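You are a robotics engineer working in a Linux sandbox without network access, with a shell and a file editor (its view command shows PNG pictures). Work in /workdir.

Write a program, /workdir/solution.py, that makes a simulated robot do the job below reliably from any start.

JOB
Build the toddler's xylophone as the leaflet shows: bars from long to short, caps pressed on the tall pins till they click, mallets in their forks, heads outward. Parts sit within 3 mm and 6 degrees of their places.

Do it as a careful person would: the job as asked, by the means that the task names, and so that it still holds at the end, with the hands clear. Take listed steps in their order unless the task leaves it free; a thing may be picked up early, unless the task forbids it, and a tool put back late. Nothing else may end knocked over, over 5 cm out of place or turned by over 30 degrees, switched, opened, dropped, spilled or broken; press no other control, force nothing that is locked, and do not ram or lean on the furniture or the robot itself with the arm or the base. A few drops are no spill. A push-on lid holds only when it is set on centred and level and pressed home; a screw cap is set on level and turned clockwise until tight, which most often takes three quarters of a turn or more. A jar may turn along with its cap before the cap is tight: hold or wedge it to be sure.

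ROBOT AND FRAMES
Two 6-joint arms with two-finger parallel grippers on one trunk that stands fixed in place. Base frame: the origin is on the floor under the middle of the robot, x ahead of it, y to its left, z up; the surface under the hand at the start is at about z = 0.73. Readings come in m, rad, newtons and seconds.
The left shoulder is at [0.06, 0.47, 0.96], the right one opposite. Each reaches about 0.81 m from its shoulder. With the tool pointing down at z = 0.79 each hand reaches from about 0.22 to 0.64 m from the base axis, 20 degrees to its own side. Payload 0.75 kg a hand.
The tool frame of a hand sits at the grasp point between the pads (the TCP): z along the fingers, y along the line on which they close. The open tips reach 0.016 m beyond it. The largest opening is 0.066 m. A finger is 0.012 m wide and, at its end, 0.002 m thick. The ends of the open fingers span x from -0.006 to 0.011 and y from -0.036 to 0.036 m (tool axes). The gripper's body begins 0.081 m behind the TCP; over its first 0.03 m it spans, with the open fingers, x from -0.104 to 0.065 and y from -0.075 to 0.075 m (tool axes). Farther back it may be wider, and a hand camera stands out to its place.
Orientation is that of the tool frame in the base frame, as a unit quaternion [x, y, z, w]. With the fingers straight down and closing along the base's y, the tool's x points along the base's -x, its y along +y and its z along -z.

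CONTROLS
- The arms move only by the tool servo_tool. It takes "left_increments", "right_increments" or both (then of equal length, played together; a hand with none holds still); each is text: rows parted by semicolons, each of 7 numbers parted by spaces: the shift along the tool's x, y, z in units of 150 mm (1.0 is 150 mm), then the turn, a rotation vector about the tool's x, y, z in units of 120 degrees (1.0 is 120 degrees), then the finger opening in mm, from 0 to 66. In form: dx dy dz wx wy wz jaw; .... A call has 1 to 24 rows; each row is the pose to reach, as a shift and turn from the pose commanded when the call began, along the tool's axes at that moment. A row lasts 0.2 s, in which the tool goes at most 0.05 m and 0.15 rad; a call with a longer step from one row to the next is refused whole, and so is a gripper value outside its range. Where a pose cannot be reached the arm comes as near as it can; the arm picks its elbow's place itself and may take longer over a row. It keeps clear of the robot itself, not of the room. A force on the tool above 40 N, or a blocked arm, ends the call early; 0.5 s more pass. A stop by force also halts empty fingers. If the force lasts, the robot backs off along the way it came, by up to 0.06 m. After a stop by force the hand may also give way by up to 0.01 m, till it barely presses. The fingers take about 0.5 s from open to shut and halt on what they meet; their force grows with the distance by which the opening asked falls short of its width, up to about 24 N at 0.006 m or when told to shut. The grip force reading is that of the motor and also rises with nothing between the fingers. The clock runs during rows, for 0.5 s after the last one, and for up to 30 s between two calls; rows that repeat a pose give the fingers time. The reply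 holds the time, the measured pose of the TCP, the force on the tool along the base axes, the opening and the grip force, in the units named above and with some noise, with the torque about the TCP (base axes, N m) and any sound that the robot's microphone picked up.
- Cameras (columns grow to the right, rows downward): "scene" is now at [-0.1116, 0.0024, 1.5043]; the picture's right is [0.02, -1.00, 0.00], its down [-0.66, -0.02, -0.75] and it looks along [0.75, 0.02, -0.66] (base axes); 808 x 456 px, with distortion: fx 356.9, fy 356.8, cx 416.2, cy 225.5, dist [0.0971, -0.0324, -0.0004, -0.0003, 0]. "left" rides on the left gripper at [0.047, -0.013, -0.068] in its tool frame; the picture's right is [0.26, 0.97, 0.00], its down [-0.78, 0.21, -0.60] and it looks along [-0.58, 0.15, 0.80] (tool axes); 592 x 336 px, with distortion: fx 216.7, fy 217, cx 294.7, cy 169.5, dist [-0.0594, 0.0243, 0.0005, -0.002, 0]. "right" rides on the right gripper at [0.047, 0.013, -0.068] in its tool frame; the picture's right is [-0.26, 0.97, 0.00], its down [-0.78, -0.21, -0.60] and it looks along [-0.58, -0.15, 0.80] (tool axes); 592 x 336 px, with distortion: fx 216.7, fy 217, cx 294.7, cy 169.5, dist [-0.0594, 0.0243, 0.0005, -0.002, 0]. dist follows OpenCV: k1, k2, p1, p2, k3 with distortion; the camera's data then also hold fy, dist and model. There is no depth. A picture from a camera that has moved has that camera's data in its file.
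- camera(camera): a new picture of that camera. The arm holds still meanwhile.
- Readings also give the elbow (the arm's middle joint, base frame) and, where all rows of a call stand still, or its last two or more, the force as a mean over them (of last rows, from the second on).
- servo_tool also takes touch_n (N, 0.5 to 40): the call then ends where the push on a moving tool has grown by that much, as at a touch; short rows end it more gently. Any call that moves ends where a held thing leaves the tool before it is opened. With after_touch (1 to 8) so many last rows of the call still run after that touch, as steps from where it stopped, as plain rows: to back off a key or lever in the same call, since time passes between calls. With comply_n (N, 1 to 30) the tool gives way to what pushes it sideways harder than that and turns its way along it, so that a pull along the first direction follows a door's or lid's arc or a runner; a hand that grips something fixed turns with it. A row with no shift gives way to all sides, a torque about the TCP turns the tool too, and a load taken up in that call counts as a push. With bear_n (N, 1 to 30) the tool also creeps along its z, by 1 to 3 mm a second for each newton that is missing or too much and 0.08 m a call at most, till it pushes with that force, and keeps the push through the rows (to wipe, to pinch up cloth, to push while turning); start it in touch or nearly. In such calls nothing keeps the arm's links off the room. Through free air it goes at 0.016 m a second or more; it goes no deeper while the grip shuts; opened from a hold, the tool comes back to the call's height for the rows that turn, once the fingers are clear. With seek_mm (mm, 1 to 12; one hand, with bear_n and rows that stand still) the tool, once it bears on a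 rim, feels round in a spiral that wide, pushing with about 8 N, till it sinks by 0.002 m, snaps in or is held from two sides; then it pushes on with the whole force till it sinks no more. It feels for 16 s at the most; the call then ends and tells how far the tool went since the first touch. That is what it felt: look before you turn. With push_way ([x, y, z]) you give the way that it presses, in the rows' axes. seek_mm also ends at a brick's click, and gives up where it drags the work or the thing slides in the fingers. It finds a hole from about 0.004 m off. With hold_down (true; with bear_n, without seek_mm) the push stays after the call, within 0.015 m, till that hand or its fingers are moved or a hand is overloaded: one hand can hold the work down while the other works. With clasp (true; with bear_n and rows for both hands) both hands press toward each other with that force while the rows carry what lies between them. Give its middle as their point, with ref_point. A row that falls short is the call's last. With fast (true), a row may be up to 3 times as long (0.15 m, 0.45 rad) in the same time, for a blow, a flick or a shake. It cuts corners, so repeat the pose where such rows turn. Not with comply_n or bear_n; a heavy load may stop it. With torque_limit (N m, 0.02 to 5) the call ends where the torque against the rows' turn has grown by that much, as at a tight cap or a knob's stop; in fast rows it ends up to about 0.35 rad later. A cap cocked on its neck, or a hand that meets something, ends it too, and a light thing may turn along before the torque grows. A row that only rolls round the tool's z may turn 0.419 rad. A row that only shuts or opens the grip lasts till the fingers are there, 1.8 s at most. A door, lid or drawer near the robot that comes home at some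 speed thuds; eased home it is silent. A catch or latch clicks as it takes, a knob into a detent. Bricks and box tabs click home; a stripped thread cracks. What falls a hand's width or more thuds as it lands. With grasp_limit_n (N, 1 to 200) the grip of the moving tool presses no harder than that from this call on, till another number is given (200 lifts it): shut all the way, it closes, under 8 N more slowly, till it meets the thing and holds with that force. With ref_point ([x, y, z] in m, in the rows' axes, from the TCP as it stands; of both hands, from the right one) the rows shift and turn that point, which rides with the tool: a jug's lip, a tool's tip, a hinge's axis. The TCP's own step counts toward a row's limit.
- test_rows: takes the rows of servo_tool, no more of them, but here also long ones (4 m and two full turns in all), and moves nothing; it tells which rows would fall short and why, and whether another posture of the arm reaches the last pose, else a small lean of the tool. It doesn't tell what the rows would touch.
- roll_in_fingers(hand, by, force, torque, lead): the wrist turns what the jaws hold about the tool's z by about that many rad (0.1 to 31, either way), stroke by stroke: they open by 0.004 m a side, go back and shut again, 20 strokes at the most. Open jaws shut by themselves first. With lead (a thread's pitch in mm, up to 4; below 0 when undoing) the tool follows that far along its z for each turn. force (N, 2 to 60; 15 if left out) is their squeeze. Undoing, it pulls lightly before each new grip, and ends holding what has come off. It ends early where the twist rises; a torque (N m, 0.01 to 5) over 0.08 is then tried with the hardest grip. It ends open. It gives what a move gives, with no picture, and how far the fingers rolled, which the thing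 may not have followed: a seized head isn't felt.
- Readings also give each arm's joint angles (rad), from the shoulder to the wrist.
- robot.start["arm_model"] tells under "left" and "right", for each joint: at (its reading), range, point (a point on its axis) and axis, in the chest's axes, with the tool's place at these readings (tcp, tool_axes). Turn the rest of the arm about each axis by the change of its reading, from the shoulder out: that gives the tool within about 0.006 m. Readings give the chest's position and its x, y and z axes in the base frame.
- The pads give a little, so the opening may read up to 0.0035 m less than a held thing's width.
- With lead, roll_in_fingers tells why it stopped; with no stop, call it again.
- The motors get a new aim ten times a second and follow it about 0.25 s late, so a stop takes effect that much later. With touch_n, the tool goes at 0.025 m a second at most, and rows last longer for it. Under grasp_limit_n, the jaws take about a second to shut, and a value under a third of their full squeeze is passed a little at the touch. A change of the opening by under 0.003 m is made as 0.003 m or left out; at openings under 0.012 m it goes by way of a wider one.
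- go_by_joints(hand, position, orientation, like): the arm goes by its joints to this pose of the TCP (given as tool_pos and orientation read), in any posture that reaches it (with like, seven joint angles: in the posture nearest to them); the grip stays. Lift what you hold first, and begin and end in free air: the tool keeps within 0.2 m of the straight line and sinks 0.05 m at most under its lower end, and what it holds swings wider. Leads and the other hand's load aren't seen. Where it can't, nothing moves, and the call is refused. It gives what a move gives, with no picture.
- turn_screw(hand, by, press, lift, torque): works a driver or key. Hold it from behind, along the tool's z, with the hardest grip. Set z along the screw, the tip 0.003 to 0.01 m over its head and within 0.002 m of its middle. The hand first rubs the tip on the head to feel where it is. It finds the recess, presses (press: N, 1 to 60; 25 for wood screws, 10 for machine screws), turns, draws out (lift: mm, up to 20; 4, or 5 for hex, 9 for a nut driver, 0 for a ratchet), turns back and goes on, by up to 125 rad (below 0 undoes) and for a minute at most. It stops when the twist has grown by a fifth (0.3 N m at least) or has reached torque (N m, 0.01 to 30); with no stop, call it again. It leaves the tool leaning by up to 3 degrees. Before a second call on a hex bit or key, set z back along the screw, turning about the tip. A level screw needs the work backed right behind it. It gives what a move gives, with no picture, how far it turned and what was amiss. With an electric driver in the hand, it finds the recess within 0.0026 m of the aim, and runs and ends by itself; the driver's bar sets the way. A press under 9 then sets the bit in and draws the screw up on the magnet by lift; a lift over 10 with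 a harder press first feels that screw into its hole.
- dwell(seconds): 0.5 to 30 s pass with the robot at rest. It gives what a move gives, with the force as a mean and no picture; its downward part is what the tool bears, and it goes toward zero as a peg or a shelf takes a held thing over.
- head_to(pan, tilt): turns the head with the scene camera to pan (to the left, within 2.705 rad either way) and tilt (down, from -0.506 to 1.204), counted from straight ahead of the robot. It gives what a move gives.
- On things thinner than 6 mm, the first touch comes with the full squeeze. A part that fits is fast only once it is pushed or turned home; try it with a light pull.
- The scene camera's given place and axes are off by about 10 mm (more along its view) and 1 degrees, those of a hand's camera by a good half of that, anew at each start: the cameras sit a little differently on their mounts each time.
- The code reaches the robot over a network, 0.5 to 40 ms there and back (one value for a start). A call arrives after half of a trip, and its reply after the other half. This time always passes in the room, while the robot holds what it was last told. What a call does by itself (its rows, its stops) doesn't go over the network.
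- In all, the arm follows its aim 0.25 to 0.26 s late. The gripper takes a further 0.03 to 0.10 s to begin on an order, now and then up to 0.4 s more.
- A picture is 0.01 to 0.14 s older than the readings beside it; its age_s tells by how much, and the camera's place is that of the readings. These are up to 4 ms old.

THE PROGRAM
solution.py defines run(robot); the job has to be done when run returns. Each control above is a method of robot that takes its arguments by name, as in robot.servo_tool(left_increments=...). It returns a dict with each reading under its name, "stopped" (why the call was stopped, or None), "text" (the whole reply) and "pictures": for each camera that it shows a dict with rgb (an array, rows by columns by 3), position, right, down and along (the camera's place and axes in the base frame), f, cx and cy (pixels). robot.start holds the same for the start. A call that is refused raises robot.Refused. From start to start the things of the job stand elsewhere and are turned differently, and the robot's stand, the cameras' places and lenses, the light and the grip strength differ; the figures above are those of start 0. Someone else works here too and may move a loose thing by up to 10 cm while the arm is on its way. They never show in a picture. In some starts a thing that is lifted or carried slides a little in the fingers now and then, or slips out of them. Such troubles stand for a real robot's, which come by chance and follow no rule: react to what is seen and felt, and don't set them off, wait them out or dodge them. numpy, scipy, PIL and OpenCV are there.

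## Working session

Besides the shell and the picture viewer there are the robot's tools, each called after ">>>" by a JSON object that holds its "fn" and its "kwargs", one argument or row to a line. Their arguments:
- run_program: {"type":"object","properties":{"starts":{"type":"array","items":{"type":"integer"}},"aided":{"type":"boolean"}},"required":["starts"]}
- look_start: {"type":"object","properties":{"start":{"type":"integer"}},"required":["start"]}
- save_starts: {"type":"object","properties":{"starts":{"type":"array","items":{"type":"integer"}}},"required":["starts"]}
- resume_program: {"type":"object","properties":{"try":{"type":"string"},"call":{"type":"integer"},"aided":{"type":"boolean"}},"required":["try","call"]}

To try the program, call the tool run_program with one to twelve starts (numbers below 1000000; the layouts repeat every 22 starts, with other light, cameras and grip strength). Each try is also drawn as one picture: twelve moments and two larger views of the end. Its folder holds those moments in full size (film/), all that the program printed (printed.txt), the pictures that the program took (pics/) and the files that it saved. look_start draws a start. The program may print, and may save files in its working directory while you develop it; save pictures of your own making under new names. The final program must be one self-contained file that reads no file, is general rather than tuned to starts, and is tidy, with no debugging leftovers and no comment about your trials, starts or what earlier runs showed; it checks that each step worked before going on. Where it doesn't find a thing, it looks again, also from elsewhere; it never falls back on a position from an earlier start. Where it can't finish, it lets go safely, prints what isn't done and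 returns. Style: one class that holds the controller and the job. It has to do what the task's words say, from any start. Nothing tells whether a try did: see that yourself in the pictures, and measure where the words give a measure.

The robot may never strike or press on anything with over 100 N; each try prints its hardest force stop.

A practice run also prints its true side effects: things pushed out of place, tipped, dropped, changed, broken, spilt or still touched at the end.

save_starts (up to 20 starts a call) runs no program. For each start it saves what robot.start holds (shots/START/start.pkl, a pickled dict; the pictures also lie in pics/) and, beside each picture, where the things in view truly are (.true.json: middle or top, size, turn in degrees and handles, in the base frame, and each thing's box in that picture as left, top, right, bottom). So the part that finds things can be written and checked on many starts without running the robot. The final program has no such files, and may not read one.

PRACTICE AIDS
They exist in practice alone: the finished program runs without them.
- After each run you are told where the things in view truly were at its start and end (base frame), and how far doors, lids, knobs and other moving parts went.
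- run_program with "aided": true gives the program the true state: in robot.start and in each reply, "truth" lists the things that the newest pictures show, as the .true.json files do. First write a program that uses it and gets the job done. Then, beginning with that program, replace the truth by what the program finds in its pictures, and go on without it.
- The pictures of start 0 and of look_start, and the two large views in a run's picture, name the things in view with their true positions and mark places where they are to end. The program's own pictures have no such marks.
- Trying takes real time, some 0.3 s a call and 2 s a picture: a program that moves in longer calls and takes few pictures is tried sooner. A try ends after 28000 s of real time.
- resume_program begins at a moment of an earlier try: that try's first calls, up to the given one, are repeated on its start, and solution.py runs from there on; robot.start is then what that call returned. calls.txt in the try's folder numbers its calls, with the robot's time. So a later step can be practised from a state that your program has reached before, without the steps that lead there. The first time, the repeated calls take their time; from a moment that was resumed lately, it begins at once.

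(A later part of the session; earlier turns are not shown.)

```bash
cd /workdir && cat src/d_control.py
```

```text
# ---------------------------------------------------------------- the controller and the job

# Where the left hand goes to look: azimuth and tilt in degrees, then x, y and z. The right one mirrors it.
FRAME_LOOKOUTS = ((0, 36, 0.50, 0.08, 0.20), (0, 36, 0.53, 0.07, 0.12), (-5, 50, 0.45, 0.10, 0.14), (-15, 15, 0.50, 0.14, 0.15))
PARKING = (5, 30, 0.36, 0.35, 0.26)
SIDE_LOOKOUTS = ((0, 36, 0.57, 0.30, 0.21), (-15, 45, 0.64, 0.38, 0.19), (30, 36, 0.52, 0.48, 0.22), PARKING)


class Setback(Exception):
    """A step didn't work out; the job looks at things afresh and goes on."""


class XylophoneBuilder:
    # What is estimated: for each arm its joint offsets, its base's place and its camera's mount,
    # and then the frame's x, y and heading.
    ARM_STATE = {"left": slice(0, 15), "right": slice(15, 30)}
    FRAME_STATE = slice(30, 33)
    ARM_DOUBT = np.r_[np.array([2, 2, 2, 3.5, 3.5, 3.5]) * DEG, np.array([2, 2, 6]) * MM, [0.5 * MM] * 3, [0.3 * DEG] * 3]
    FRAME_DOUBT = np.array([0.03, 0.03, 5 * DEG])

    def __init__(self, robot):
        self.robot = robot
        self.reading = robot.start
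        self.command = {hand: self.joints(hand) for hand in HANDS}
        self.jaw = {hand: 66 * MM for hand in HANDS}
        # How far each joint's command leads it when the joint has turned back and when it has turned forth.
        self.trails = {hand: np.array([[-6, -33, -22, -7, -5, -7], [6, -7, -4, 7, 4, 7]]) * 0.001 for hand in HANDS}
        self.correction = {hand: np.eye(4) for hand in HANDS}
        self.anchored = {hand: False for hand in HANDS}
        self.held = {hand: None for hand in HANDS}
        self.mount = dict(MOUNT)
        self.balance = {hand: np.ones(3) for hand in HANDS}
        self.state = np.r_[np.zeros(30), 0.5, 0, 0]
        self.doubt = np.diag(np.r_[self.ARM_DOUBT, self.ARM_DOUBT, self.FRAME_DOUBT] ** 2)
        self.mat = box(shift(0.55, 0, TABLE), [0.2, 0.5, -TABLE])
        self.furniture = [TRUNK_PLATE, leaflet_box(self.mat)]
        self.last_seen = None
        self.sounds = ""
        self.places = new_places()
        self.parts = [new_part(place.kind, place.index if place.kind == "bar" else None) for place in self.places]

    # ------------------------------------------------------------ where things are

    def joints(self, hand):
        """The joint angles as the motors read them, made finer by the reading of the tool's pose."""
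        q = np.delete(self.reading[hand + "_joint angles"], 2) * joint_signs(hand) + JOINT_ZERO
        read = pose(Rotation.from_quat(self.reading[hand + "_orientation"]).as_matrix(), self.reading[hand + "_tool_pos"])
        misses = to_twist(inv(read) @ forward(hand, q + 1e-6 * np.eye(7, 6, -1))) * np.repeat([12, 1], 3)
        slopes = (misses[1:] - misses[0]).T / 1e-6
        return q - np.linalg.solve(slopes.T @ slopes + np.eye(6), slopes.T @ misses[0])

    def tool_at(self, hand, q, state=None):
        """Where the tool truly is when the motors read q."""
        arm = (self.state if state is None else state)[self.ARM_STATE[hand]]
        return shift(*(arm[6:9] - MAT_HEIGHT * EZ)) @ forward(hand, q + arm[:6])

    def joints_for(self, hand, T, near=0.0):
        """What the motors read when the tool is at T, with the wrist rolled to within half a turn of `near`."""
        arm = self.state[self.ARM_STATE[hand]]
        q = inverse(hand, shift(*(MAT_HEIGHT * EZ - arm[6:9])) @ T)
        out_of_reach = q[..., 2] <= 0
        q = q - arm[:6]
        q[..., 2] = np.where(out_of_reach, np.minimum(q[..., 2], 0), q[..., 2])
        q[..., 5] = near + (q[..., 5] - near + np.pi) % (2 * np.pi) - np.pi
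        return q

    def tool(self, hand):
        return self.correction[hand] @ self.tool_at(hand, self.joints(hand))

    def camera_mount(self, hand, state=None):
        return from_twist((self.state if state is None else state)[self.ARM_STATE[hand]][9:]) @ self.mount[hand]

    def frame(self, state=None):
        x, y, yaw = (self.state if state is None else state)[self.FRAME_STATE]
        return flat(x, y, 0, yaw)

    def where(self, part):
        return part.T if part.seat is None else self.frame() @ part.seat

    def floor(self, spot):
        """The height of what a loose thing lies on there."""
        x, y, _ = apply(inv(self.frame()), np.r_[spot[:2], 0])
        if PLATE_NEAR < x < PLATE_FAR and abs(y) < PLATE_HALF_WIDTH:
            return PLATE_TOP
        return 0.0 if (abs(apply(inv(self.mat.T), np.r_[spot[:2], 0])) < self.mat.half)[:2].all() else TABLE

    def floor_boxes(self):
        return [box(shift(0.5, 0, TABLE - 0.05), [1, 1, 0.05]), self.mat]

    def part_boxes(self, but=None):
        known = [part for part in self.parts if part is not but and self.where(part) is not None]
        return [b for part in known for b in moved(self.where(part), part.boxes)]

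    def obstacles(self, but=None):
        return self.furniture + moved(self.frame(), frame_boxes()) + self.part_boxes(but)

    # ------------------------------------------------------------ moving

    def call(self, control, **arguments):
        reply = getattr(self.robot, control)(**arguments)
        if "left_tool_pos" in reply:
            self.reading = reply
        self.sounds += str(reply.get("heard", ""))
        return reply

    def heard(self, *sounds):
        """Tells whether one of these sounds was heard since this was last asked."""
        since, self.sounds = self.sounds, ""
        return any(sound in since for sound in sounds)

    def send(self, hand, rows):
        """Plays joint commands, one to a row. Returns False if the robot cut the move short."""
        rows = np.vstack([self.command[hand], np.clip(rows, JOINT_LOW - JOINT_SPARE, JOINT_HIGH + JOINT_SPARE)])
        rows = np.vstack([np.linspace(a, b, 2 + int(stride(forward(hand, np.array([a, b])))[0] / 2.4))[1:] for a, b in zip(rows, rows[1:])])
        for first in range(0, len(rows), 24):
            poses = forward(hand, np.vstack([self.command[hand], rows[first:first + 24]]))
            steps = to_twist(inv(poses[0]) @ poses[1:]) / np.repeat([0.15, 120 * DEG], 3)
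            text = "; ".join(" ".join(f"{v:.6f}" for v in step) + f" {self.jaw[hand] / MM:.1f}" for step in steps)
            reply = self.call("servo_tool", **{hand + "_increments": text}, fast=bool(stride(poses).max() > 0.98))
            self.command[hand] = rows[first:first + 24][-1].copy()
            if reply["stopped"]:
                self.command[hand], self.anchored[hand] = self.joints(hand), False
                return False
            if "out of reach" in reply["text"]:
                self.anchored[hand] = False
        return True

    def move(self, hand, rows):
        if not self.send(hand, rows):
            raise Setback(f"a move was cut short: {self.reading['stopped']}")

    def set_jaw(self, hand, opening):
        self.jaw[hand] = opening
        self.move(hand, [self.command[hand]])

    def anchor(self, hand):
        """Gives the arm an absolute command, so that the increments that follow count from a known pose."""
        q = self.command[hand]
        T = forward(hand, q)
        like = (q - JOINT_ZERO) * joint_signs(hand)
        self.call("go_by_joints", hand=hand, position=T[:3, 3].tolist(),
                  orientation=Rotation.from_matrix(T[:3, :3]).as_quat().tolist(), like=np.insert(like, 2, 0).tolist())
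        self.anchored[hand] = True

    def follow(self, hand, waypoints, pace):
        """Runs through joint readings, leading each joint by its trail. Pace 1 is 0.2 m a second."""
        corners = np.vstack([self.joints(hand), waypoints])
        at = np.linspace(0, len(corners) - 1, 40 * len(corners))
        path = np.stack([np.interp(at, np.arange(len(corners)), column) for column in corners.T], -1)
        effort = np.maximum(stride(forward(hand, path)) / 0.85, abs(np.diff(path, axis=0)).max(1) / 0.2) / pace
        done = np.r_[0, np.cumsum(effort + 1e-9)]
        ramp = np.ones(1)
        while ramp.sum() < done[-1] or (pace > 1 and len(ramp) < 3):
            count = np.arange(len(ramp) + 1) + 1
            ramp = np.minimum(1, np.minimum(count, count[::-1]) / (1 + pace))
        marks = np.r_[0, np.cumsum(ramp)] / ramp.sum() * done[-1]
        path = np.stack([np.interp(marks, done, column) for column in path.T], -1)
        back, forth = self.trails[hand][:, None] * sagging(path)
        lead, rows = np.clip(self.command[hand] - path[0], back[0], forth[0]), []
        for k in range(1, len(path)):
            way = (path[k] - path[k - 1]) * len(path)
            lead = np.where(way > 0.0005, forth[k], np.where(way < -0.0005, back[k], lead))
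            if k == 1 and abs(path[0] + lead - self.command[hand])[:3].max() > 0.004:
                rows.append(path[0] + lead)
            rows.append(path[k] + lead)
        self.move(hand, rows + rows[-1:])

    def travel(self, hand, goal):
        """Takes the hand through free air to a pose, by the lowest way that keeps clear of everything."""
        if not self.anchored[hand]:
            self.anchor(hand)
        self.correction[hand] = np.eye(4)
        start, end = self.joints(hand), np.clip(self.joints_for(hand, goal), JOINT_LOW, JOINT_HIGH)
        part, boxes = self.held[hand], self.floor_boxes() + self.obstacles()
        pieces = np.concatenate([finger_pieces(max(self.jaw[hand], self.reading[hand + "_grip_width"])), body_pieces(hand)])
        if part:
            pieces = np.concatenate([pieces, corners_of(moved(part.in_hand, part.boxes))])
        ends = clearances(pieces, self.tool_at(hand, np.array([start, end])), boxes)
        ways = []
        for height in (0, 0.03, 0.06, 0.1, 0.15, 0.21):
            corners = np.array([start, raised(hand, start, height), raised(hand, end, height), end])
            path = np.vstack([np.linspace(a, b, n) for a, b, n in zip(corners, corners[1:], (4, 30, 4))])
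            poses = self.tool_at(hand, path)
            wanted = np.minimum(0.025, np.min([gap - 2 * MM + 0.1 * length(poses[:, :3, 3] - T[:3, 3])
                                               for gap, T in zip(ends, poses[[0, -1]])], 0))
            ways.append(((clearances(pieces, poses, boxes) - wanted).min(), corners))
            if ways[-1][0] >= 0:
                break
        self.follow(hand, max(ways, key=lambda way: way[0])[1][1:], 1.3 if part else 2.0)

    def park(self, hand):
        if length(self.tool(hand)[:3, 3] - lookout(hand, PARKING)[:3, 3]) > 0.05:
            self.travel(hand, lookout(hand, PARKING))

    def rise(self, hand, height):
        """Moves the tool straight up."""
        start = self.joints(hand)
        poses = pose(np.eye(3), np.outer([0.25, 0.5, 0.75, 1], height * EZ)) @ self.tool_at(hand, start)
        self.follow(hand, self.joints_for(hand, poses, start[5]), 0.3)

    def land(self, hand, goal, points=(PAD,), tolerance=np.inf):
        """Settles the tool at a pose nearby, till these points of it are sideways within the tolerance.

        The joints stick, so small corrections are lost. Each attempt therefore swings them all back
        and ends with the same move from above, which also leaves them ready to go on downward.
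        """
        goal_read = inv(self.correction[hand]) @ goal
        wanted, above = self.joints_for(hand, np.array([goal_read, shift(z=0.04) @ goal_read]), self.joints(hand)[5])
        swing = np.copysign(np.maximum(abs(above - wanted), [0.022, 0.055, 0.035, 0.028, 0.028, 0.028]), above - wanted)
        way, scale = (np.int8(swing < 0), np.arange(6)), sagging(wanted)
        for attempt in range(6):
            aim = wanted + self.trails[hand][way] * scale
            self.move(hand, aim + np.outer([0.7, 1, 1, 0.7, 0.45, 0.25, 0.1, 0, 0], swing))
            lead = np.clip((self.command[hand] - self.joints(hand)) / scale, -0.06, 0.03)
            self.trails[hand][way] += (0.4 if attempt else 0.7) * (lead - self.trails[hand][way])
            miss = apply(self.tool(hand), points) - apply(goal, points)
            if length(miss[:, :2]).max() < tolerance * (1 + 0.15 * attempt) and abs(miss[:, 2]).max() < 3 * MM + tolerance:
                break

    def slide(self, hand, way, step=1.5 * MM):
        """Moves the command along a straight way."""
        start = self.joints(hand)
        spots = np.linspace(np.zeros(3), way, 2 + int(length(way) / step))
        path = self.joints_for(hand, pose(np.eye(3), spots) @ self.tool_at(hand, start), start[5])
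        self.move(hand, self.command[hand] + path[1:] - path[0])

    def lower_to(self, hand, height, point=PAD, step=1.5 * MM):
        """Lowers a point of the tool to a height, or a little way against what stops it. Returns how far it is short."""
        short = apply(self.tool(hand), point)[2] - height
        for attempt in range(3):
            if short < 0.8 * MM:
                break
            self.slide(hand, -EZ * (min(short, 3 * MM) if attempt else short), step)
            short = apply(self.tool(hand), point)[2] - height
        return short

    def press(self, hand, forces):
        """Presses straight down with these forces in turn, till something snaps home. Tells whether it did.

        The joints are soft, so each is commanded ahead by as much as its share of the force bends it.
        """
        heights = apply(forward(hand, self.joints(hand) + 1e-6 * np.eye(7, 6, -1)), [PAD])[:, 0, 2]
        give = (heights[0] - heights[1:]) / 1e-6 / JOINT_STIFFNESS
        lead, height = self.command[hand] - self.joints(hand), apply(self.tool(hand), PAD)[2]

        def bear(force):
            self.move(hand, np.linspace(self.command[hand], self.joints(hand) + lead + force * give, 4)[[1, 2, 3, 3]])

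        self.doubt[self.FRAME_STATE, self.FRAME_STATE] += np.diag([1.5 * MM, 1.5 * MM, 0.3 * DEG]) ** 2
        for force in forces:
            bear(force)
            felt, sunk = self.reading[hand + "_contact_force"][2], height - apply(self.tool(hand), PAD)[2]
            snapped = self.heard("snap", "click")
            self.note("press", force, felt, sunk * 1000)
            if snapped or felt > 32 or sunk > 9 * MM:
                break
        bear(0)
        return snapped

    # ------------------------------------------------------------ looking

    def look(self, hand):
        picture = self.call("camera", camera=hand)["pictures"][hand]
        view = make_view(picture, self.tool(hand) @ self.camera_mount(hand), self.balance[hand])
        view.hand, view.q, view.jaw = hand, self.joints(hand), self.reading[hand + "_grip_width"]
        self.cover_fingers(view)
        return view

    def look_from(self, hand, T):
        self.travel(hand, T)
        return self.look(hand)

    def cover_fingers(self, view):
        view.free[:] = 1
        for piece in finger_pieces(view.jaw):
            hide(view, apply(inv(self.camera_mount(view.hand)), piece))

    def find_mount(self, views):
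        """Measures where a camera sits on its hand from the outline of the open fingers."""
        hand = views[0].hand
        views = [SimpleNamespace(**{**vars(view), "T": MOUNT[hand], "free": np.ones_like(view.free)}) for view in views]
        steps = np.arange(-16.5, 17, 1.5) * MM
        outline = partial(finger_outline, views[0].jaw)
        start = best_placements(views, outline, pose(np.eye(3), grid(steps, steps, steps)), blur=2)[0]
        fit = fit_outline(views, outline, np.eye(4), spread(5, 0.35), (5, 4, 3, 2, 1.5, 1.5), start)
        self.mount[hand] = inv(fit.T) @ MOUNT[hand]

    def sight_frame(self, view, search=False, least=0.6):
        """Fits the frame in a view and refines the estimates by it. Tells whether the frame was found."""
        hand, arm = view.hand, self.ARM_STATE[view.hand]

        def camera(state):
            return self.tool_at(hand, view.q, state) @ self.camera_mount(hand, state)

        view.T, frame = camera(self.state), self.frame()
        slopes = np.array([to_twist(inv(frame) @ view.T @ inv(camera(state)) @ self.frame(state))
                           for state in self.state + 1e-6 * np.eye(33)]).T / 1e-6
        play = slopes[:, arm][:, 9:] @ spread(0.6, 0.2) @ slopes[:, arm][:, 9:].T
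        loosened = self.doubt + np.diag(np.r_[np.zeros(30), self.FRAME_DOUBT * (1 if search else 0.1)] ** 2)
        seated = [part for part in self.parts if part.seat is not None]
        outline = partial(frame_outline, [place.part for place in self.places if place.done])
        riding = frame_boxes()[1:] + [b for part in seated for b in moved(part.seat, part.boxes)]
        lying = [b for part in self.parts if part.T is not None for b in moved(part.T, part.boxes)]

        def fitted(start, doubt, reaches):
            return fit_outline([view], outline, frame, slopes @ doubt @ slopes.T + play, reaches, start,
                               lying + moved(start, riding))

        fits = [fitted(frame, loosened, (4, 3, 2, 1.5))]
        if fits[0].share < 0.85:
            fits.append(fitted(fitted(frame, loosened, (10, 8, 6)).T, loosened, (4, 3, 2, 1.5)))
        if search and max(fit.share for fit in fits) < 0.8:
            steps = np.arange(-0.14, 0.141, 0.004)
            moves = grid(steps, steps, np.arange(-15, 16, 3) * DEG)
            for start in best_placements([view], outline, frame @ pose(about(EZ, moves[:, 2]), moves * [1, 1, 0]), 6):
                fits.append(fitted(fitted(start, loosened, (8, 6, 5)).T, loosened, (4, 3, 2, 1.5)))
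        fit = max(fits, key=lambda fit: fit.count * fit.share ** 2)
        if fit.share < least or fit.count < (100 if search else 40):
            return False
        surprise = to_twist(inv(frame) @ fit.T)
        if surprise @ np.linalg.solve(slopes @ self.doubt @ slopes.T + play + fit.covariance, surprise) > 40:
            self.doubt = loosened
        fit, covariance = fitted(fit.T, self.doubt, (1.5,)), slopes @ self.doubt @ slopes.T + play
        gain = self.doubt @ slopes.T @ inv(covariance)
        self.state = self.state + gain @ to_twist(inv(frame) @ fit.T)
        self.doubt = self.doubt - gain @ (covariance - fit.covariance) @ gain.T
        view.T = self.frame() @ inv(fit.T) @ view.T
        self.correction[hand] = view.T @ inv(camera(self.state))
        self.note("frame", view, fit)
        return True

    def note(self, *what):
        pass
```

```bash
cd /workdir && cat src/e_survey.py
```

```text
    # ------------------------------------------------------------ surveying

    def calibrate(self):
        """Measures the cameras' mounts and colours, the arms' offsets and the frame. Returns the views taken."""
        views = []
        self.park("right")
        for hand in HANDS:
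            own = [self.look_from(hand, lookout(hand, spot)) for spot in FRAME_LOOKOUTS + SIDE_LOOKOUTS]
            self.find_mount(own[:3])
            views += own
        first_doubt = self.doubt.copy()
        for hand in HANDS:
            own, sighted = [view for view in views if view.hand == hand], []
            for view in own:
                self.cover_fingers(view)
                if self.sight_frame(view, search=not sighted, least=0.75):
                    sighted.append(view)
            if not sighted:
                raise Setback(f"the {hand} camera doesn't find the frame")
            plate = apply(self.frame(), grid(np.arange(-50, -25, 5) * MM, np.arange(-170, 171, 10) * MM, [PLATE_TOP]))
            colours = [colour_at(view, plate) for view in sighted]
            gain = np.float32(WOOD / np.median([colour for colour in colours if colour is not None], 0))
            self.balance[hand] = self.balance[hand] * gain
            for view in own:
                view.image *= gain
        self.doubt = first_doubt
        for view in views + views[:2]:
            self.sight_frame(view, least=0.7)
        return views

    def map_mat(self, spots, colours):
        dark = colours.any(-1) & (colours[..., 2] > 0.75 * colours[..., 0]) & (colours[..., 0] < 0.6 * WOOD[0])
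        labels, _ = ndimage.label(ndimage.binary_closing(dark, iterations=8))
        largest = labels == np.argmax(np.bincount(labels.ravel())[1:]) + 1
        self.mat = box_round(spots[ndimage.binary_opening(dark & largest, np.ones((8, 8)))], TABLE, 0)
        self.mat.half[:2] += MAT_BORDER
        self.furniture = [TRUNK_PLATE, leaflet_box(self.mat)]

    def map_clutter(self, spots, colours):
        """Puts boxes round what else lies on the table beside the mat and before it."""
        on_mat, saturation = apply(inv(self.mat.T), spots), colouring(colours)[2]
        bare = colours.any(-1) & ((abs(on_mat[..., 1]) > self.mat.half[1]) | (on_mat[..., 0] < -self.mat.half[0]))
        for b in self.part_boxes():
            bare &= (abs(apply(inv(b.T), spots)) > b.half + 0.012)[..., :2].any(-1)
        odd = bare & (abs(saturation - np.median(saturation[bare])) > 0.17)
        labels, count = ndimage.label(ndimage.binary_opening(ndimage.binary_closing(odd, iterations=2), np.ones((10, 10))))
        for label in range(1, count + 1):
            low = box_round(spots[labels == label], TABLE, 0.03)
            self.furniture += [low, box(low.T, np.maximum(low.half + [-0.02, -0.02, 0.04], 0.01))]

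    def missing(self):
        return [part for part in self.parts if self.where(part) is None and part.in_hand is None]

    def blockers(self, but=None):
        return moved(self.frame(), frame_boxes()[1:]) + self.part_boxes(but)

    def ways_to_lie(self, part, T, eye):
        """The poses in which a loose part may rest that is seen about at T from the eye."""
        spot = T[:3, 3]
        inside = self.mat.half[:2] - abs(apply(inv(self.mat.T), spot)[:2])
        side = inside.argmin()
        outward = self.mat.T[:3, side] * np.sign(apply(inv(self.mat.T), spot)[side])
        level = flat(0, 0, 0, heading(T)) @ part.rests[0]
        lying = list(part.rests[[0, *range(1, 13, 2)]]) if part.kind == "cap" else [level]
        if part.kind == "mallet":
            lying.append(flat(0, 0, FORK_SEAT, heading(T)))
        ways = [shift(z=floor) @ way for way in lying for floor in {self.floor(spot + k * 12 * MM * outward) for k in (-1, 1)}]
        extent = abs(outward @ level[:3, :3]) @ part.boxes[0].half
        if part.kind == "bar" and -extent < inside[side] < 8 * MM:
            over = max(-inside[side], 0)
            tipping = about(np.cross(EZ, outward), np.arcsin(-TABLE / (over + extent)))
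            ways.append(pose(tipping, np.zeros(3)) @ shift(*over * outward) @ level)
        return [pose(way[:3, :3], eye + (spot - eye) * (way[2, 3] - eye[2]) / (spot[2] - eye[2])) for way in ways]

    def tumbled(self, view, part, T):
        """Poses for a part that is seen about at T, and may have fallen any way and onto anything."""
        eye, level = view.T[:3, 3], about(EZ, heading(T))
        along = 12 * MM if part.kind == "bar" else 3 * MM
        height, pitch, yaw, x, y = grid(np.arange(0, 66, 7) * MM, np.arange(-27, 28, 9) * DEG, (-4 * DEG, 0, 4 * DEG),
                                        np.linspace(-along, along, 7), np.arange(-4, 5, 2) * MM).T
        spots = eye + np.outer((height - eye[2]) / (T[2, 3] - eye[2]), T[:3, 3] - eye) + np.c_[x, y, 0 * x] @ level.T
        for way in part.tumbles:
            yield best_placements([view], part.outline, pose(level @ about(EZ, yaw) @ about(EY, pitch) @ way, spots), blur=1.3)[0]

    def measure(self, view, part, guess, boxes, reaches=(3, 2, 1.5, 1.5), fallen=False):
        """Fits a loose part that is seen about at the guess. Returns None unless its shape and colour agree."""
        eye = view.T[:3, 3]

        def fitted(T, tilt=None):
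            tilt = tilt or (0.3 if part.kind == "cap" or abs(T[2, 2]) > 0.9998 else 2.5)
            fit = fit_outline([view], part.outline, T, spread_in(T, (8, 8, 2.5), (tilt, tilt, 10)), reaches, boxes=boxes)
            fit.merit = fit.share - 0.008 * fit.strain
            return fit

        fit = first = fitted(guess)
        if first.share > 0.35 and (first.merit < 0.96 or part.kind == "bar"):
            fit = max([first] + [fitted(T) for T in self.ways_to_lie(part, first.T, eye)],
                      key=lambda fit: fit.merit + 0.02 * (fit is first))
        if fallen and fit.merit < 0.85:
            others = [fitted(T, 6) for T in self.tumbled(view, part, guess)]
            gaps = clearances(corners_of(part.boxes), np.array([other.T for other in others]), self.floor_boxes() + self.obstacles(part))
            others = [other for other, gap in zip(others, gaps) if abs(gap) < 5 * MM and other.merit > max(0.72, fit.merit + 0.1)]
            fit = max(others, key=lambda fit: fit.merit * fit.count, default=fit)
        if fit.merit < 0.55 or fit.count < (18 if part.kind == "cap" else 30) or not looks_like(view, part, fit.T):
            return None
        if part.kind == "cap":
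            other = fitted(fit.T @ UPSIDE_DOWN)
            if cap_upset(view, fit.T) or (hole_shown(view, fit.T) is None and other.merit > fit.merit + 0.02):
                fit = other
            nearest = min(self.ways_to_lie(part, fit.T, eye), key=lambda T: length((abs(T[2, 2]) - abs(fit.T[2, 2]), T[2, 3] - fit.T[2, 3])))
            if abs(nearest[2, 3] - fit.T[2, 3]) < 3.5 * MM:
                fit.T[:3, 3] = nearest[:3, 3]
        fit.quality = fit.merit ** 3 * fit.count / (0.3 + length(fit.T[:3, 3] - eye))
        return fit

    def find_parts(self, views, fallen=False):
        """Looks in the views for the parts that are missing."""
        leaflet = leaflet_box(self.mat)

        def vacant(T):
            x, y = T[:2, 3]
            in_bounds = 0.1 < x < 0.85 and abs(y) < 0.66 and (abs(apply(inv(leaflet.T), T[:3, 3])) > leaflet.half + [0, 0, 1]).any()
            return in_bounds and all(length(self.where(other)[:2, 3] - T[:2, 3]) > 0.014
                                     for other in self.parts if self.where(other) is not None)

        for name in dict.fromkeys(part.name for part in self.missing()):
            wanted = [part for part in self.missing() if part.name == name]
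            boxes = self.blockers()
            fits = [self.measure(view, wanted[0], T, boxes, fallen=fallen)
                    for view in views for T in guesses_for(view, wanted[0], self.floor) if vacant(T)]
            for fit in sorted(filter(None, fits), key=lambda fit: -fit.quality):
                if wanted and vacant(fit.T) and (fit.share > 0.72 or self.floor(fit.T[:3, 3]) < PLATE_TOP):
                    self.note("found", wanted[-1], fit)
                    wanted.pop().T = fit.T

    def overlook(self, spot, shifted):
        """A hand and a pose from which its camera sees a spot from above."""
        hand = "left" if spot[1] > 0 else "right"
        azimuth, tilt, back = grid(np.arange(-90, 91, 15) * DEG, np.arange(25, 56, 5) * DEG, (0.03, 0.07, 0.11)).T
        ways = leaning(azimuth, tilt)
        poses = pose(ways, np.r_[spot[:2], 0.17] - back[:, None] * unit(ways[:, :, 2] * [1, 1, 0]))
        room = np.minimum(leeway(self.joints_for(hand, poses)), 0.1)
        room -= clearances(body_pieces(hand), poses, self.furniture) < 0.02
        return hand, poses[np.argmax(room - 0.02 * abs(azimuth - shifted) - 0.05 * abs(tilt - 35 * DEG) - 0.2 * back)]

    def search(self, wanted, near=None):
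        """Looks for missing parts, first round a spot and then all over, till `wanted` has something to give."""
        spots = [] if near is None else [near[:2] + step for step in ((0, 0), (-0.07, 0.06), (0.03, -0.08), (-0.09, -0.06), (0.04, 0.09))]
        for side in (1, -1):
            spots += list(grid((0.38, 0.62), side * np.array([0.08, 0.27, 0.46])) + np.random.uniform(-0.04, 0.04, 2))
        for spot in spots:
            if wanted():
                break
            hand, T = self.overlook(spot, np.random.uniform(-0.8, 0.8))
            self.make_room(hand)
            self.jaw[hand] = 66 * MM
            view = self.look_from(hand, T)
            self.sight_frame(view, least=0.7)
            self.find_parts([view], fallen=True)

    def survey(self):
        views = self.calibrate()
        xs, ys = np.arange(0.26, 0.86, 4 * MM), np.arange(-0.76, 0.76, 4 * MM)
        spots = grid(xs, ys, [0]).reshape(len(xs), len(ys), 3)
        colours = top_view(views, spots)
        self.map_mat(spots, colours)
        self.find_parts(views)
        self.map_clutter(spots, colours)
        self.search(lambda: not self.missing())
        for part in self.parts:
            if part.kind == "mallet" and part.T is not None and part.T[2, 3] > FORK_SEAT - 4 * MM:
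                for y in FORK_Y:
                    self.furniture += moved(flat(*part.T[:2, 3], 0, heading(part.T) + np.pi / 2), fork_boxes(0, HEAD_Y - y, 0))
```

```bash
cd /workdir && cat src/f_plan.py
```

```text
    # ------------------------------------------------------------ planning

    def hold_costs(self, hand, part, T, tools, boxes):
        """What these poses of the tool cost for holding the part at T.

        The cost grows as joints come near their ends and, if boxes are given, as the hand comes near them.
        """
        tilt = np.arcsin(length(tools[:, :2, 2]))
        costs = 2 * lack(leeway(self.joints_for(hand, tools)), 0.25) + 0.5 * (tools[:, 2, 0] < 0) + (tilt / DEG - 30) ** 2 / 2000
        if boxes:
            widths, boxes = width_in(part, inv(T) @ tools), boxes + moved(shift(z=-1.5 * MM), self.floor_boxes())
            for width in np.unique(widths):
                chosen = np.isfinite(costs) & (widths == width)
                costs[chosen] += 2 * lack(clearances(finger_pieces(width + JAW_SPARE), tools[chosen], boxes, 4 * MM) - MM, 3 * MM)
            chosen = np.isfinite(costs)
            costs[chosen] += 2 * lack(clearances(body_pieces(hand), tools[chosen], boxes, 15 * MM), 15 * MM)
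        return costs

    def holds(self, hand, part, T, grips, final=False, boxes=None):
        """For each grip, the least cost of holding the part at T, and the tool's pose for it."""
        tools = (T[..., None, :, :] @ part.symmetries)[..., None, :, :] @ grips
        usable = (tools[..., 2, 2] < -0.5) & (abs(tools[..., 2, 1]) < {"bar": 0.45, "cap": 0.15, "mallet": 1}[part.kind])
        if final and part.kind != "mallet":
            usable &= tools[..., 2, 0] > 0.25
        costs = np.full(usable.shape, np.inf)
        if usable.any():
            costs[usable] = self.hold_costs(hand, part, T, tools[usable], boxes)
        best = costs.argmin(-2)[..., None, :]
        return np.take_along_axis(costs, best, -2)[..., 0, :], np.take_along_axis(tools, best[..., None, None], -4)[..., 0, :, :, :]

    def takes(self, hand, part):
        """For each grip, the least cost of taking the part where it lies, and the tool's pose for it.

        A bar that lies across at the end of the arm's reach is taken askew: the closing fingers turn it.
        """
        T, boxes = self.where(part), self.obstacles(part)
        costs, tools = self.holds(hand, part, T, part.grips, boxes=boxes)
        if part.kind == "bar" and (costs + part.costs).min() > 2:
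            for symmetry, skew in product(part.symmetries, np.arange(-42, 43, 6) * DEG):
                turned = askew(T @ symmetry @ part.grips, skew)
                more = self.hold_costs(hand, part, T, turned, boxes) + 1.5 + (skew / (15 * DEG)) ** 2
                chosen = np.isfinite(more)
                ends = shift(z=3 * MM) @ turned[chosen] @ inv(part.grips[chosen])
                more[chosen] += 3 * (clearances(corners_of(part.boxes), ends, boxes + [self.mat], MM) < 0)
                tools, costs = np.where((more < costs)[:, None, None], turned, tools), np.minimum(more, costs)
        return costs + part.costs, tools

    def resting_poses(self, part, boxes):
        """Where and how the part can be put down for a while: level, and well clear of other things."""
        spots = grid((0.28, 0.31, 0.34, 0.42, 0.5), (0, 0.06, -0.06, 0.12, -0.12, 0.26, -0.26, 0.34, -0.34))
        poses = np.concatenate([shift(*spot, self.floor(spot)) @ part.rests for spot in spots])
        pieces = corners_of(part.boxes)
        poses = poses[clearances(pieces, poses, boxes, 0.03) > 0.025]
        on_mat = abs(apply(inv(self.mat.T) @ poses, pieces.reshape(-1, 3))[..., :2]) - self.mat.half[:2]
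        return poses[(on_mat < -0.012).all((1, 2)) | (on_mat > 0.015).all(1).any(1)]

    def route(self, part, place, starts):
        """The cheapest way to the place from these holds, straight or by a rest on the table.

        The starts give grips and their costs for each hand. The result has the hand, the grip's number,
        the part's pose at the end of this leg, and whether that is its place.
        """
        boxes, goal = self.obstacles(part), self.frame() @ place.seat

        def leg(T, final, boxes):
            for hand, (grips, costs) in starts.items():
                which = np.flatnonzero(np.isfinite(costs))
                if len(which):
                    more, tools = self.holds(hand, part, T, grips[which], final, boxes)
                    yield hand, which, costs[which] + more, tools @ inv(grips[which])

        def cheapest(T, final, extra):
            for hand, which, costs, poses in leg(T, final, boxes):
                best = costs.argmin()
                yield SimpleNamespace(cost=costs[best] + extra, hand=hand, grip=which[best], T=poses[best], final=final)

        def onward(T, boxes):
            options = [(self.holds(hand, part, T, part.grips[np.isfinite(costs)], boxes=boxes)[0] + costs[np.isfinite(costs)]).min(-1)
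                       for hand, costs in ends.items() if np.isfinite(costs).any()]
            return 1 + np.min(options + [np.full(T.shape[:-2], 20)], 0)

        least = min(costs.min() for _, costs in starts.values())
        routes = list(cheapest(goal, True, 0))
        if routes and min(route.cost for route in routes) > least + 2:
            ends = {hand: self.holds(hand, part, goal, part.grips, True, boxes)[0] + part.costs for hand in HANDS}
            rests = self.resting_poses(part, boxes)
            rough = np.min([costs.min(-1) for _, _, costs, _ in leg(rests, False, None)], 0) + onward(rests, None)
            for k in np.argsort(rough)[:40]:
                if rough[k] > min(route.cost for route in routes) - 0.7:
                    break
                routes += cheapest(rests[k], False, onward(rests[k], boxes))
        route = min(routes, key=lambda route: route.cost, default=None)
        if route is None or np.isinf(route.cost):
            raise Setback(f"no hand can take the {part.name} there")
        return route
```

```bash
cd /workdir && cat src/g_job.py
```

```text
    # ------------------------------------------------------------ taking and putting

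    def make_room(self, hand):
        self.park(HANDS[1 - HANDS.index(hand)])

    def check_on(self, hand, part, slack):
        """Measures a part afresh that should be in the hand's sight. It may have been moved or be gone."""
        view, before = self.look(hand), self.where(part)
        moves = grid(np.linspace(-slack, slack, 15), np.linspace(-slack, slack, 15), (-3 * MM, 0, 3 * MM), (0, -3 * DEG, 3 * DEG))
        around = pose(about(EZ, moves[:, 3]) @ before[:3, :3], before[:3, 3] + moves[:, :3])
        guess = best_placements([view], part.outline, around, blur=2)[0]
        guess[2, 3] = before[2, 3]
        fit = self.measure(view, part, guess, self.blockers(part), (6, 4, 3, 2, 1.5, 1.5))
        self.note("check", view, part, fit, before)
        part.seat, part.T = None, fit and fit.T
        if not fit:
            self.last_seen = before[:3, 3]
            self.find_parts([view])
        change = fit and to_twist(inv(before) @ fit.T)
        if not fit or length(change[:3]) > slack + 4 * MM or length(change[3:]) > 12 * DEG:
            raise Setback(f"the {part.name} isn't as it was")

    def pick(self, part, place):
        """Grips a loose part in a way that suits the place it is bound for."""
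        lowest = sorted(corners_of(moved(part.T, part.boxes))[0], key=lambda corner: corner[2])[:4]
        part.T = shift(z=max(0, min(self.floor(corner) - corner[2] for corner in lowest))) @ part.T
        T, takes = part.T, {hand: self.takes(hand, part) for hand in HANDS}
        route = self.route(part, place, {hand: (part.grips, takes[hand][0]) for hand in HANDS})
        hand, squared = route.hand, part.grips[route.grip]
        grip = inv(T) @ takes[hand][1][route.grip]
        self.note("route", part, route, T @ grip)
        self.make_room(hand)
        self.jaw[hand] = min(width_in(part, grip) + JAW_SPARE, 66 * MM)
        self.travel(hand, shift(z=0.035) @ T @ grip @ shift(z=-0.03))
        self.check_on(hand, part, 12 * MM)
        hover = corners_of(moved(part.T, part.boxes))[..., 2].max() - apply(part.T @ grip, PAD)[2] + 10 * MM
        self.travel(hand, shift(z=hover + 8 * MM) @ part.T @ grip)
        for _ in range(3):
            self.land(hand, shift(z=hover) @ part.T @ grip, tolerance=1.2 * MM)
            self.check_on(hand, part, 4 * MM)
            if length((apply(self.tool(hand), PAD) - apply(part.T @ grip, PAD))[:2]) < 1.8 * MM:
                break
        short = self.lower_to(hand, apply(part.T @ grip, PAD)[2], step=2.5 * MM)
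        if short > 3.5 * MM:
            raise Setback(f"the fingers don't get down round the {part.name}")
        self.set_jaw(hand, 0)
        off = (apply(inv(part.T @ grip) @ self.tool(hand), PAD) - PAD) * [1, 0, 1]
        self.held[hand], part.in_hand, part.T = part, shift(*-off) @ inv(squared), None
        part.width, part.widest = width_in(part, squared), width_in(part, grip)
        self.note("gripped", hand, part, short, off)
        self.check_grip(hand)
        self.rise(hand, 0.03)

    def check_grip(self, hand):
        """Makes sure by the opening that the part is between the fingers."""
        part = self.held[hand]
        if not part.width - 5 * MM < self.reading[hand + "_grip_width"] < part.widest + 3 * MM:
            self.last_seen = apply(self.tool(hand), PAD)
            self.let_go(hand)
            raise Setback(f"the {part.name} isn't in the grip")

    def let_go(self, hand):
        """Opens the fingers and lifts the hand off. Returns where the part was."""
        part = self.held[hand]
        T, self.held[hand], part.in_hand = self.tool(hand) @ part.in_hand, None, None
        self.set_jaw(hand, max(part.width, self.reading[hand + "_grip_width"]) + JAW_SPARE)
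        self.rise(hand, 0.035)
        return T

    def inspect(self, hand, frame=True):
        """Measures how the part sits in the fingers, and where the hand is over the frame."""
        self.check_grip(hand)
        part, view = self.held[hand], self.look(hand)
        own = SimpleNamespace(**{**vars(view), "T": self.camera_mount(hand)})

        def fitted(start, reaches=(2, 1.5, 1.5, 1.5)):
            return fit_outline([own], part.outline, start, spread_in(start, (3, 1.5, 3), (1.5, 4, 1.5)), reaches)

        def agreement(fit):
            return fit.count * fit.share

        fit = fitted(part.in_hand)
        if fit.share < 0.85:
            slips = grid(np.arange(-14, 15, 2) * MM, [0], np.arange(-14, 15, 2) * MM, np.arange(-30, 31, 3) * DEG)
            around = pose(about(EY, slips[:, 3]), PAD + slips[:, :3]) @ shift(*-PAD) @ part.in_hand
            best = best_placements([own], part.outline, around, blur=1.5)[0]
            fit = max(fit, fitted(part.in_hand, (5, 4, 3, 2, 1.5, 1.5)), fitted(best, (3, 2, 1.5, 1.5)), key=agreement)
        self.note("held", own, part, fit)
        if fit.share < 0.5 or fit.count < 15:
            raise Setback(f"the {part.name} can't be made out in the fingers")
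        before, part.in_hand = part.in_hand, fit.T
        if part.kind == "cap" and cap_upset(own, fit.T):
            part.in_hand = fitted(fit.T @ UPSIDE_DOWN, (3, 2, 1.5, 1.5)).T
        if length(to_twist(inv(before) @ part.in_hand)[3:]) > 10 * DEG:
            raise Setback(f"the {part.name} has shifted in the fingers")
        for corners in corners_of(moved(inv(own.T) @ part.in_hand, part.boxes)):
            hide(view, corners)
        self.doubt[self.FRAME_STATE, self.FRAME_STATE] += np.diag([0.3 * MM, 0.3 * MM, 0.05 * DEG]) ** 2
        if frame and not self.sight_frame(view):
            raise Setback("the frame isn't where it was")

    def misfit(self, hand, seat):
        """How far the held part's marks are from where the seat has them, and by what angle it leans."""
        part = self.held[hand]
        T, goal = self.tool(hand) @ part.in_hand, self.frame() @ seat
        axis = 0 if part.kind == "mallet" else 2
        return apply(T, part.marks) - apply(goal, part.marks), np.arccos(min(1, T[:3, axis] @ goal[:3, axis]))

    def line_up(self, hand, seat, hover, tolerance):
        """Brings the held part to that height right above its seat."""
        part = self.held[hand]

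        def goal():
            return shift(z=hover) @ self.frame() @ seat @ inv(part.in_hand)

        self.travel(hand, shift(z=0.014) @ goal())
        self.inspect(hand)
        for attempt in range(5):
            if leeway(self.joints_for(hand, goal())) < -0.03:
                raise Setback(f"the {part.name} doesn't reach its place in this grip")
            self.land(hand, goal(), apply(part.in_hand, part.marks), 0.7 * tolerance)
            self.inspect(hand)
            miss, lean = self.misfit(hand, seat)
            self.note("lined", miss, lean)
            if length(miss[:, :2]).max() < tolerance * (1 + 0.15 * attempt) and lean < 4 * DEG:
                return
        raise Setback(f"the {part.name} can't be lined up")

    def put_aside(self, hand, T):
        """Sets the held part down on the table."""
        part = self.held[hand]
        self.travel(hand, shift(z=0.025) @ T @ inv(part.in_hand))
        self.inspect(hand, frame=False)
        self.land(hand, shift(z=8 * MM) @ T @ inv(part.in_hand))
        self.lower_to(hand, T[2, 3] - MM, part.in_hand[:3, 3])
        there = self.let_go(hand)
        part.T = pose(T[:3, :3], np.r_[there[:2, 3], T[2, 3]])

    def put_bar(self, hand, seat):
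        part = self.held[hand]
        self.line_up(hand, seat, TALL_PIN - RAIL_TOP + 4 * MM, 0.7 * MM)
        middle = part.in_hand[:3, 3]
        self.lower_to(hand, seat[2, 3] + 11 * MM, middle)
        self.inspect(hand)
        miss, lean = self.misfit(hand, seat)
        self.note("lined", miss, lean)
        if length(miss[:, :2]).max() > 2.2 * MM or miss[:, 2].max() > SHORT_PIN - RAIL_TOP - 1.5 * MM:
            raise Setback(f"the {part.name} doesn't go over its pins")
        self.lower_to(hand, seat[2, 3], part.in_hand[:3, 3], 2.5 * MM)

    def put_cap(self, hand, seat):
        part, on_tip = self.held[hand], TALL_PIN + CAP_HEIGHT / 2
        for _ in range(4):
            self.line_up(hand, seat, on_tip + 2 * MM - CAP_SEAT, 0.6 * MM)
            middle = part.in_hand[:3, 3]
            self.slide(hand, EZ * (on_tip - 5.5 * MM - apply(self.tool(hand), middle)[2]))
            self.note("entered", (apply(self.tool(hand), middle) - (self.frame() @ seat)[:3, 3]) * 1000)
            if apply(self.tool(hand), middle)[2] < on_tip - 2.5 * MM:
                self.lower_to(hand, CAP_SEAT + 2 * MM, middle)
                return self.press(hand, (12, 18, 24, 30))
        raise Setback("the cap doesn't find its pin")

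    def put_mallet(self, hand, seat):
        self.line_up(hand, seat, 18 * MM, 1.0 * MM)
        self.lower_to(hand, seat[2, 3], self.held[hand].in_hand[:3, 3])

    def deliver(self, hand, place):
        """Takes the held part to its place or, if this grip won't do for that, to a rest on the table."""
        part = self.held[hand]
        route = self.route(part, place, {hand: (inv(part.in_hand)[None], np.zeros(1))})
        self.note("route", part, route, route.T @ inv(part.in_hand))
        if not route.final:
            return self.put_aside(hand, route.T)
        seat = inv(self.frame()) @ route.T
        {"bar": self.put_bar, "cap": self.put_cap, "mallet": self.put_mallet}[part.kind](hand, seat)
        self.let_go(hand)
        part.seat, place.part = seat, part
        self.verify(hand, place)

    def verify(self, hand, place):
        """Looks if a part sits in its place."""
        part, view = place.part, self.look(hand)
        self.sight_frame(view)
        T = self.where(part)
        fit = fit_outline([view], part.outline, T, spread(2, 2), (5, 3, 2, 1.5, 1.5), boxes=self.blockers(part))
        miss = apply(fit.T, part.marks) - apply(T, part.marks)
        self.note("verify", view, part, fit, miss)
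        place.done = fit.share > 0.6 and length(miss).max() < 2.5 * MM
        if place.done and part.kind == "bar":
            part.seat = inv(self.frame()) @ flat(*fit.T[:2, 3], BAR_SEAT, heading(fit.T))

    # ------------------------------------------------------------ the job

    def part_for(self, place):
        """The loose part for a place: of like parts, the leftmost, as the places are filled from the left."""
        def loose():
            return [part for part in self.parts if part.T is not None and part.kind == place.kind and part.index in (None, place.index)]

        self.search(loose, self.last_seen)
        if not loose():
            raise Setback(f"{place.name} can't be found")
        return max(loose(), key=lambda part: part.T[1, 3])

    def fill(self, place):
        for _ in range(12):
            hand = next((hand for hand in HANDS if self.held[hand]), None)
            try:
                if hand:
                    self.deliver(hand, place)
                else:
                    self.pick(self.part_for(place), place)
            except Setback as setback:
                print(f"{place.name}: {setback}")
                for hand in HANDS:
                    if self.tool(hand)[2, 3] < 0.08:
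                        self.rise(hand, 0.03)
            if place.part:
                return
```

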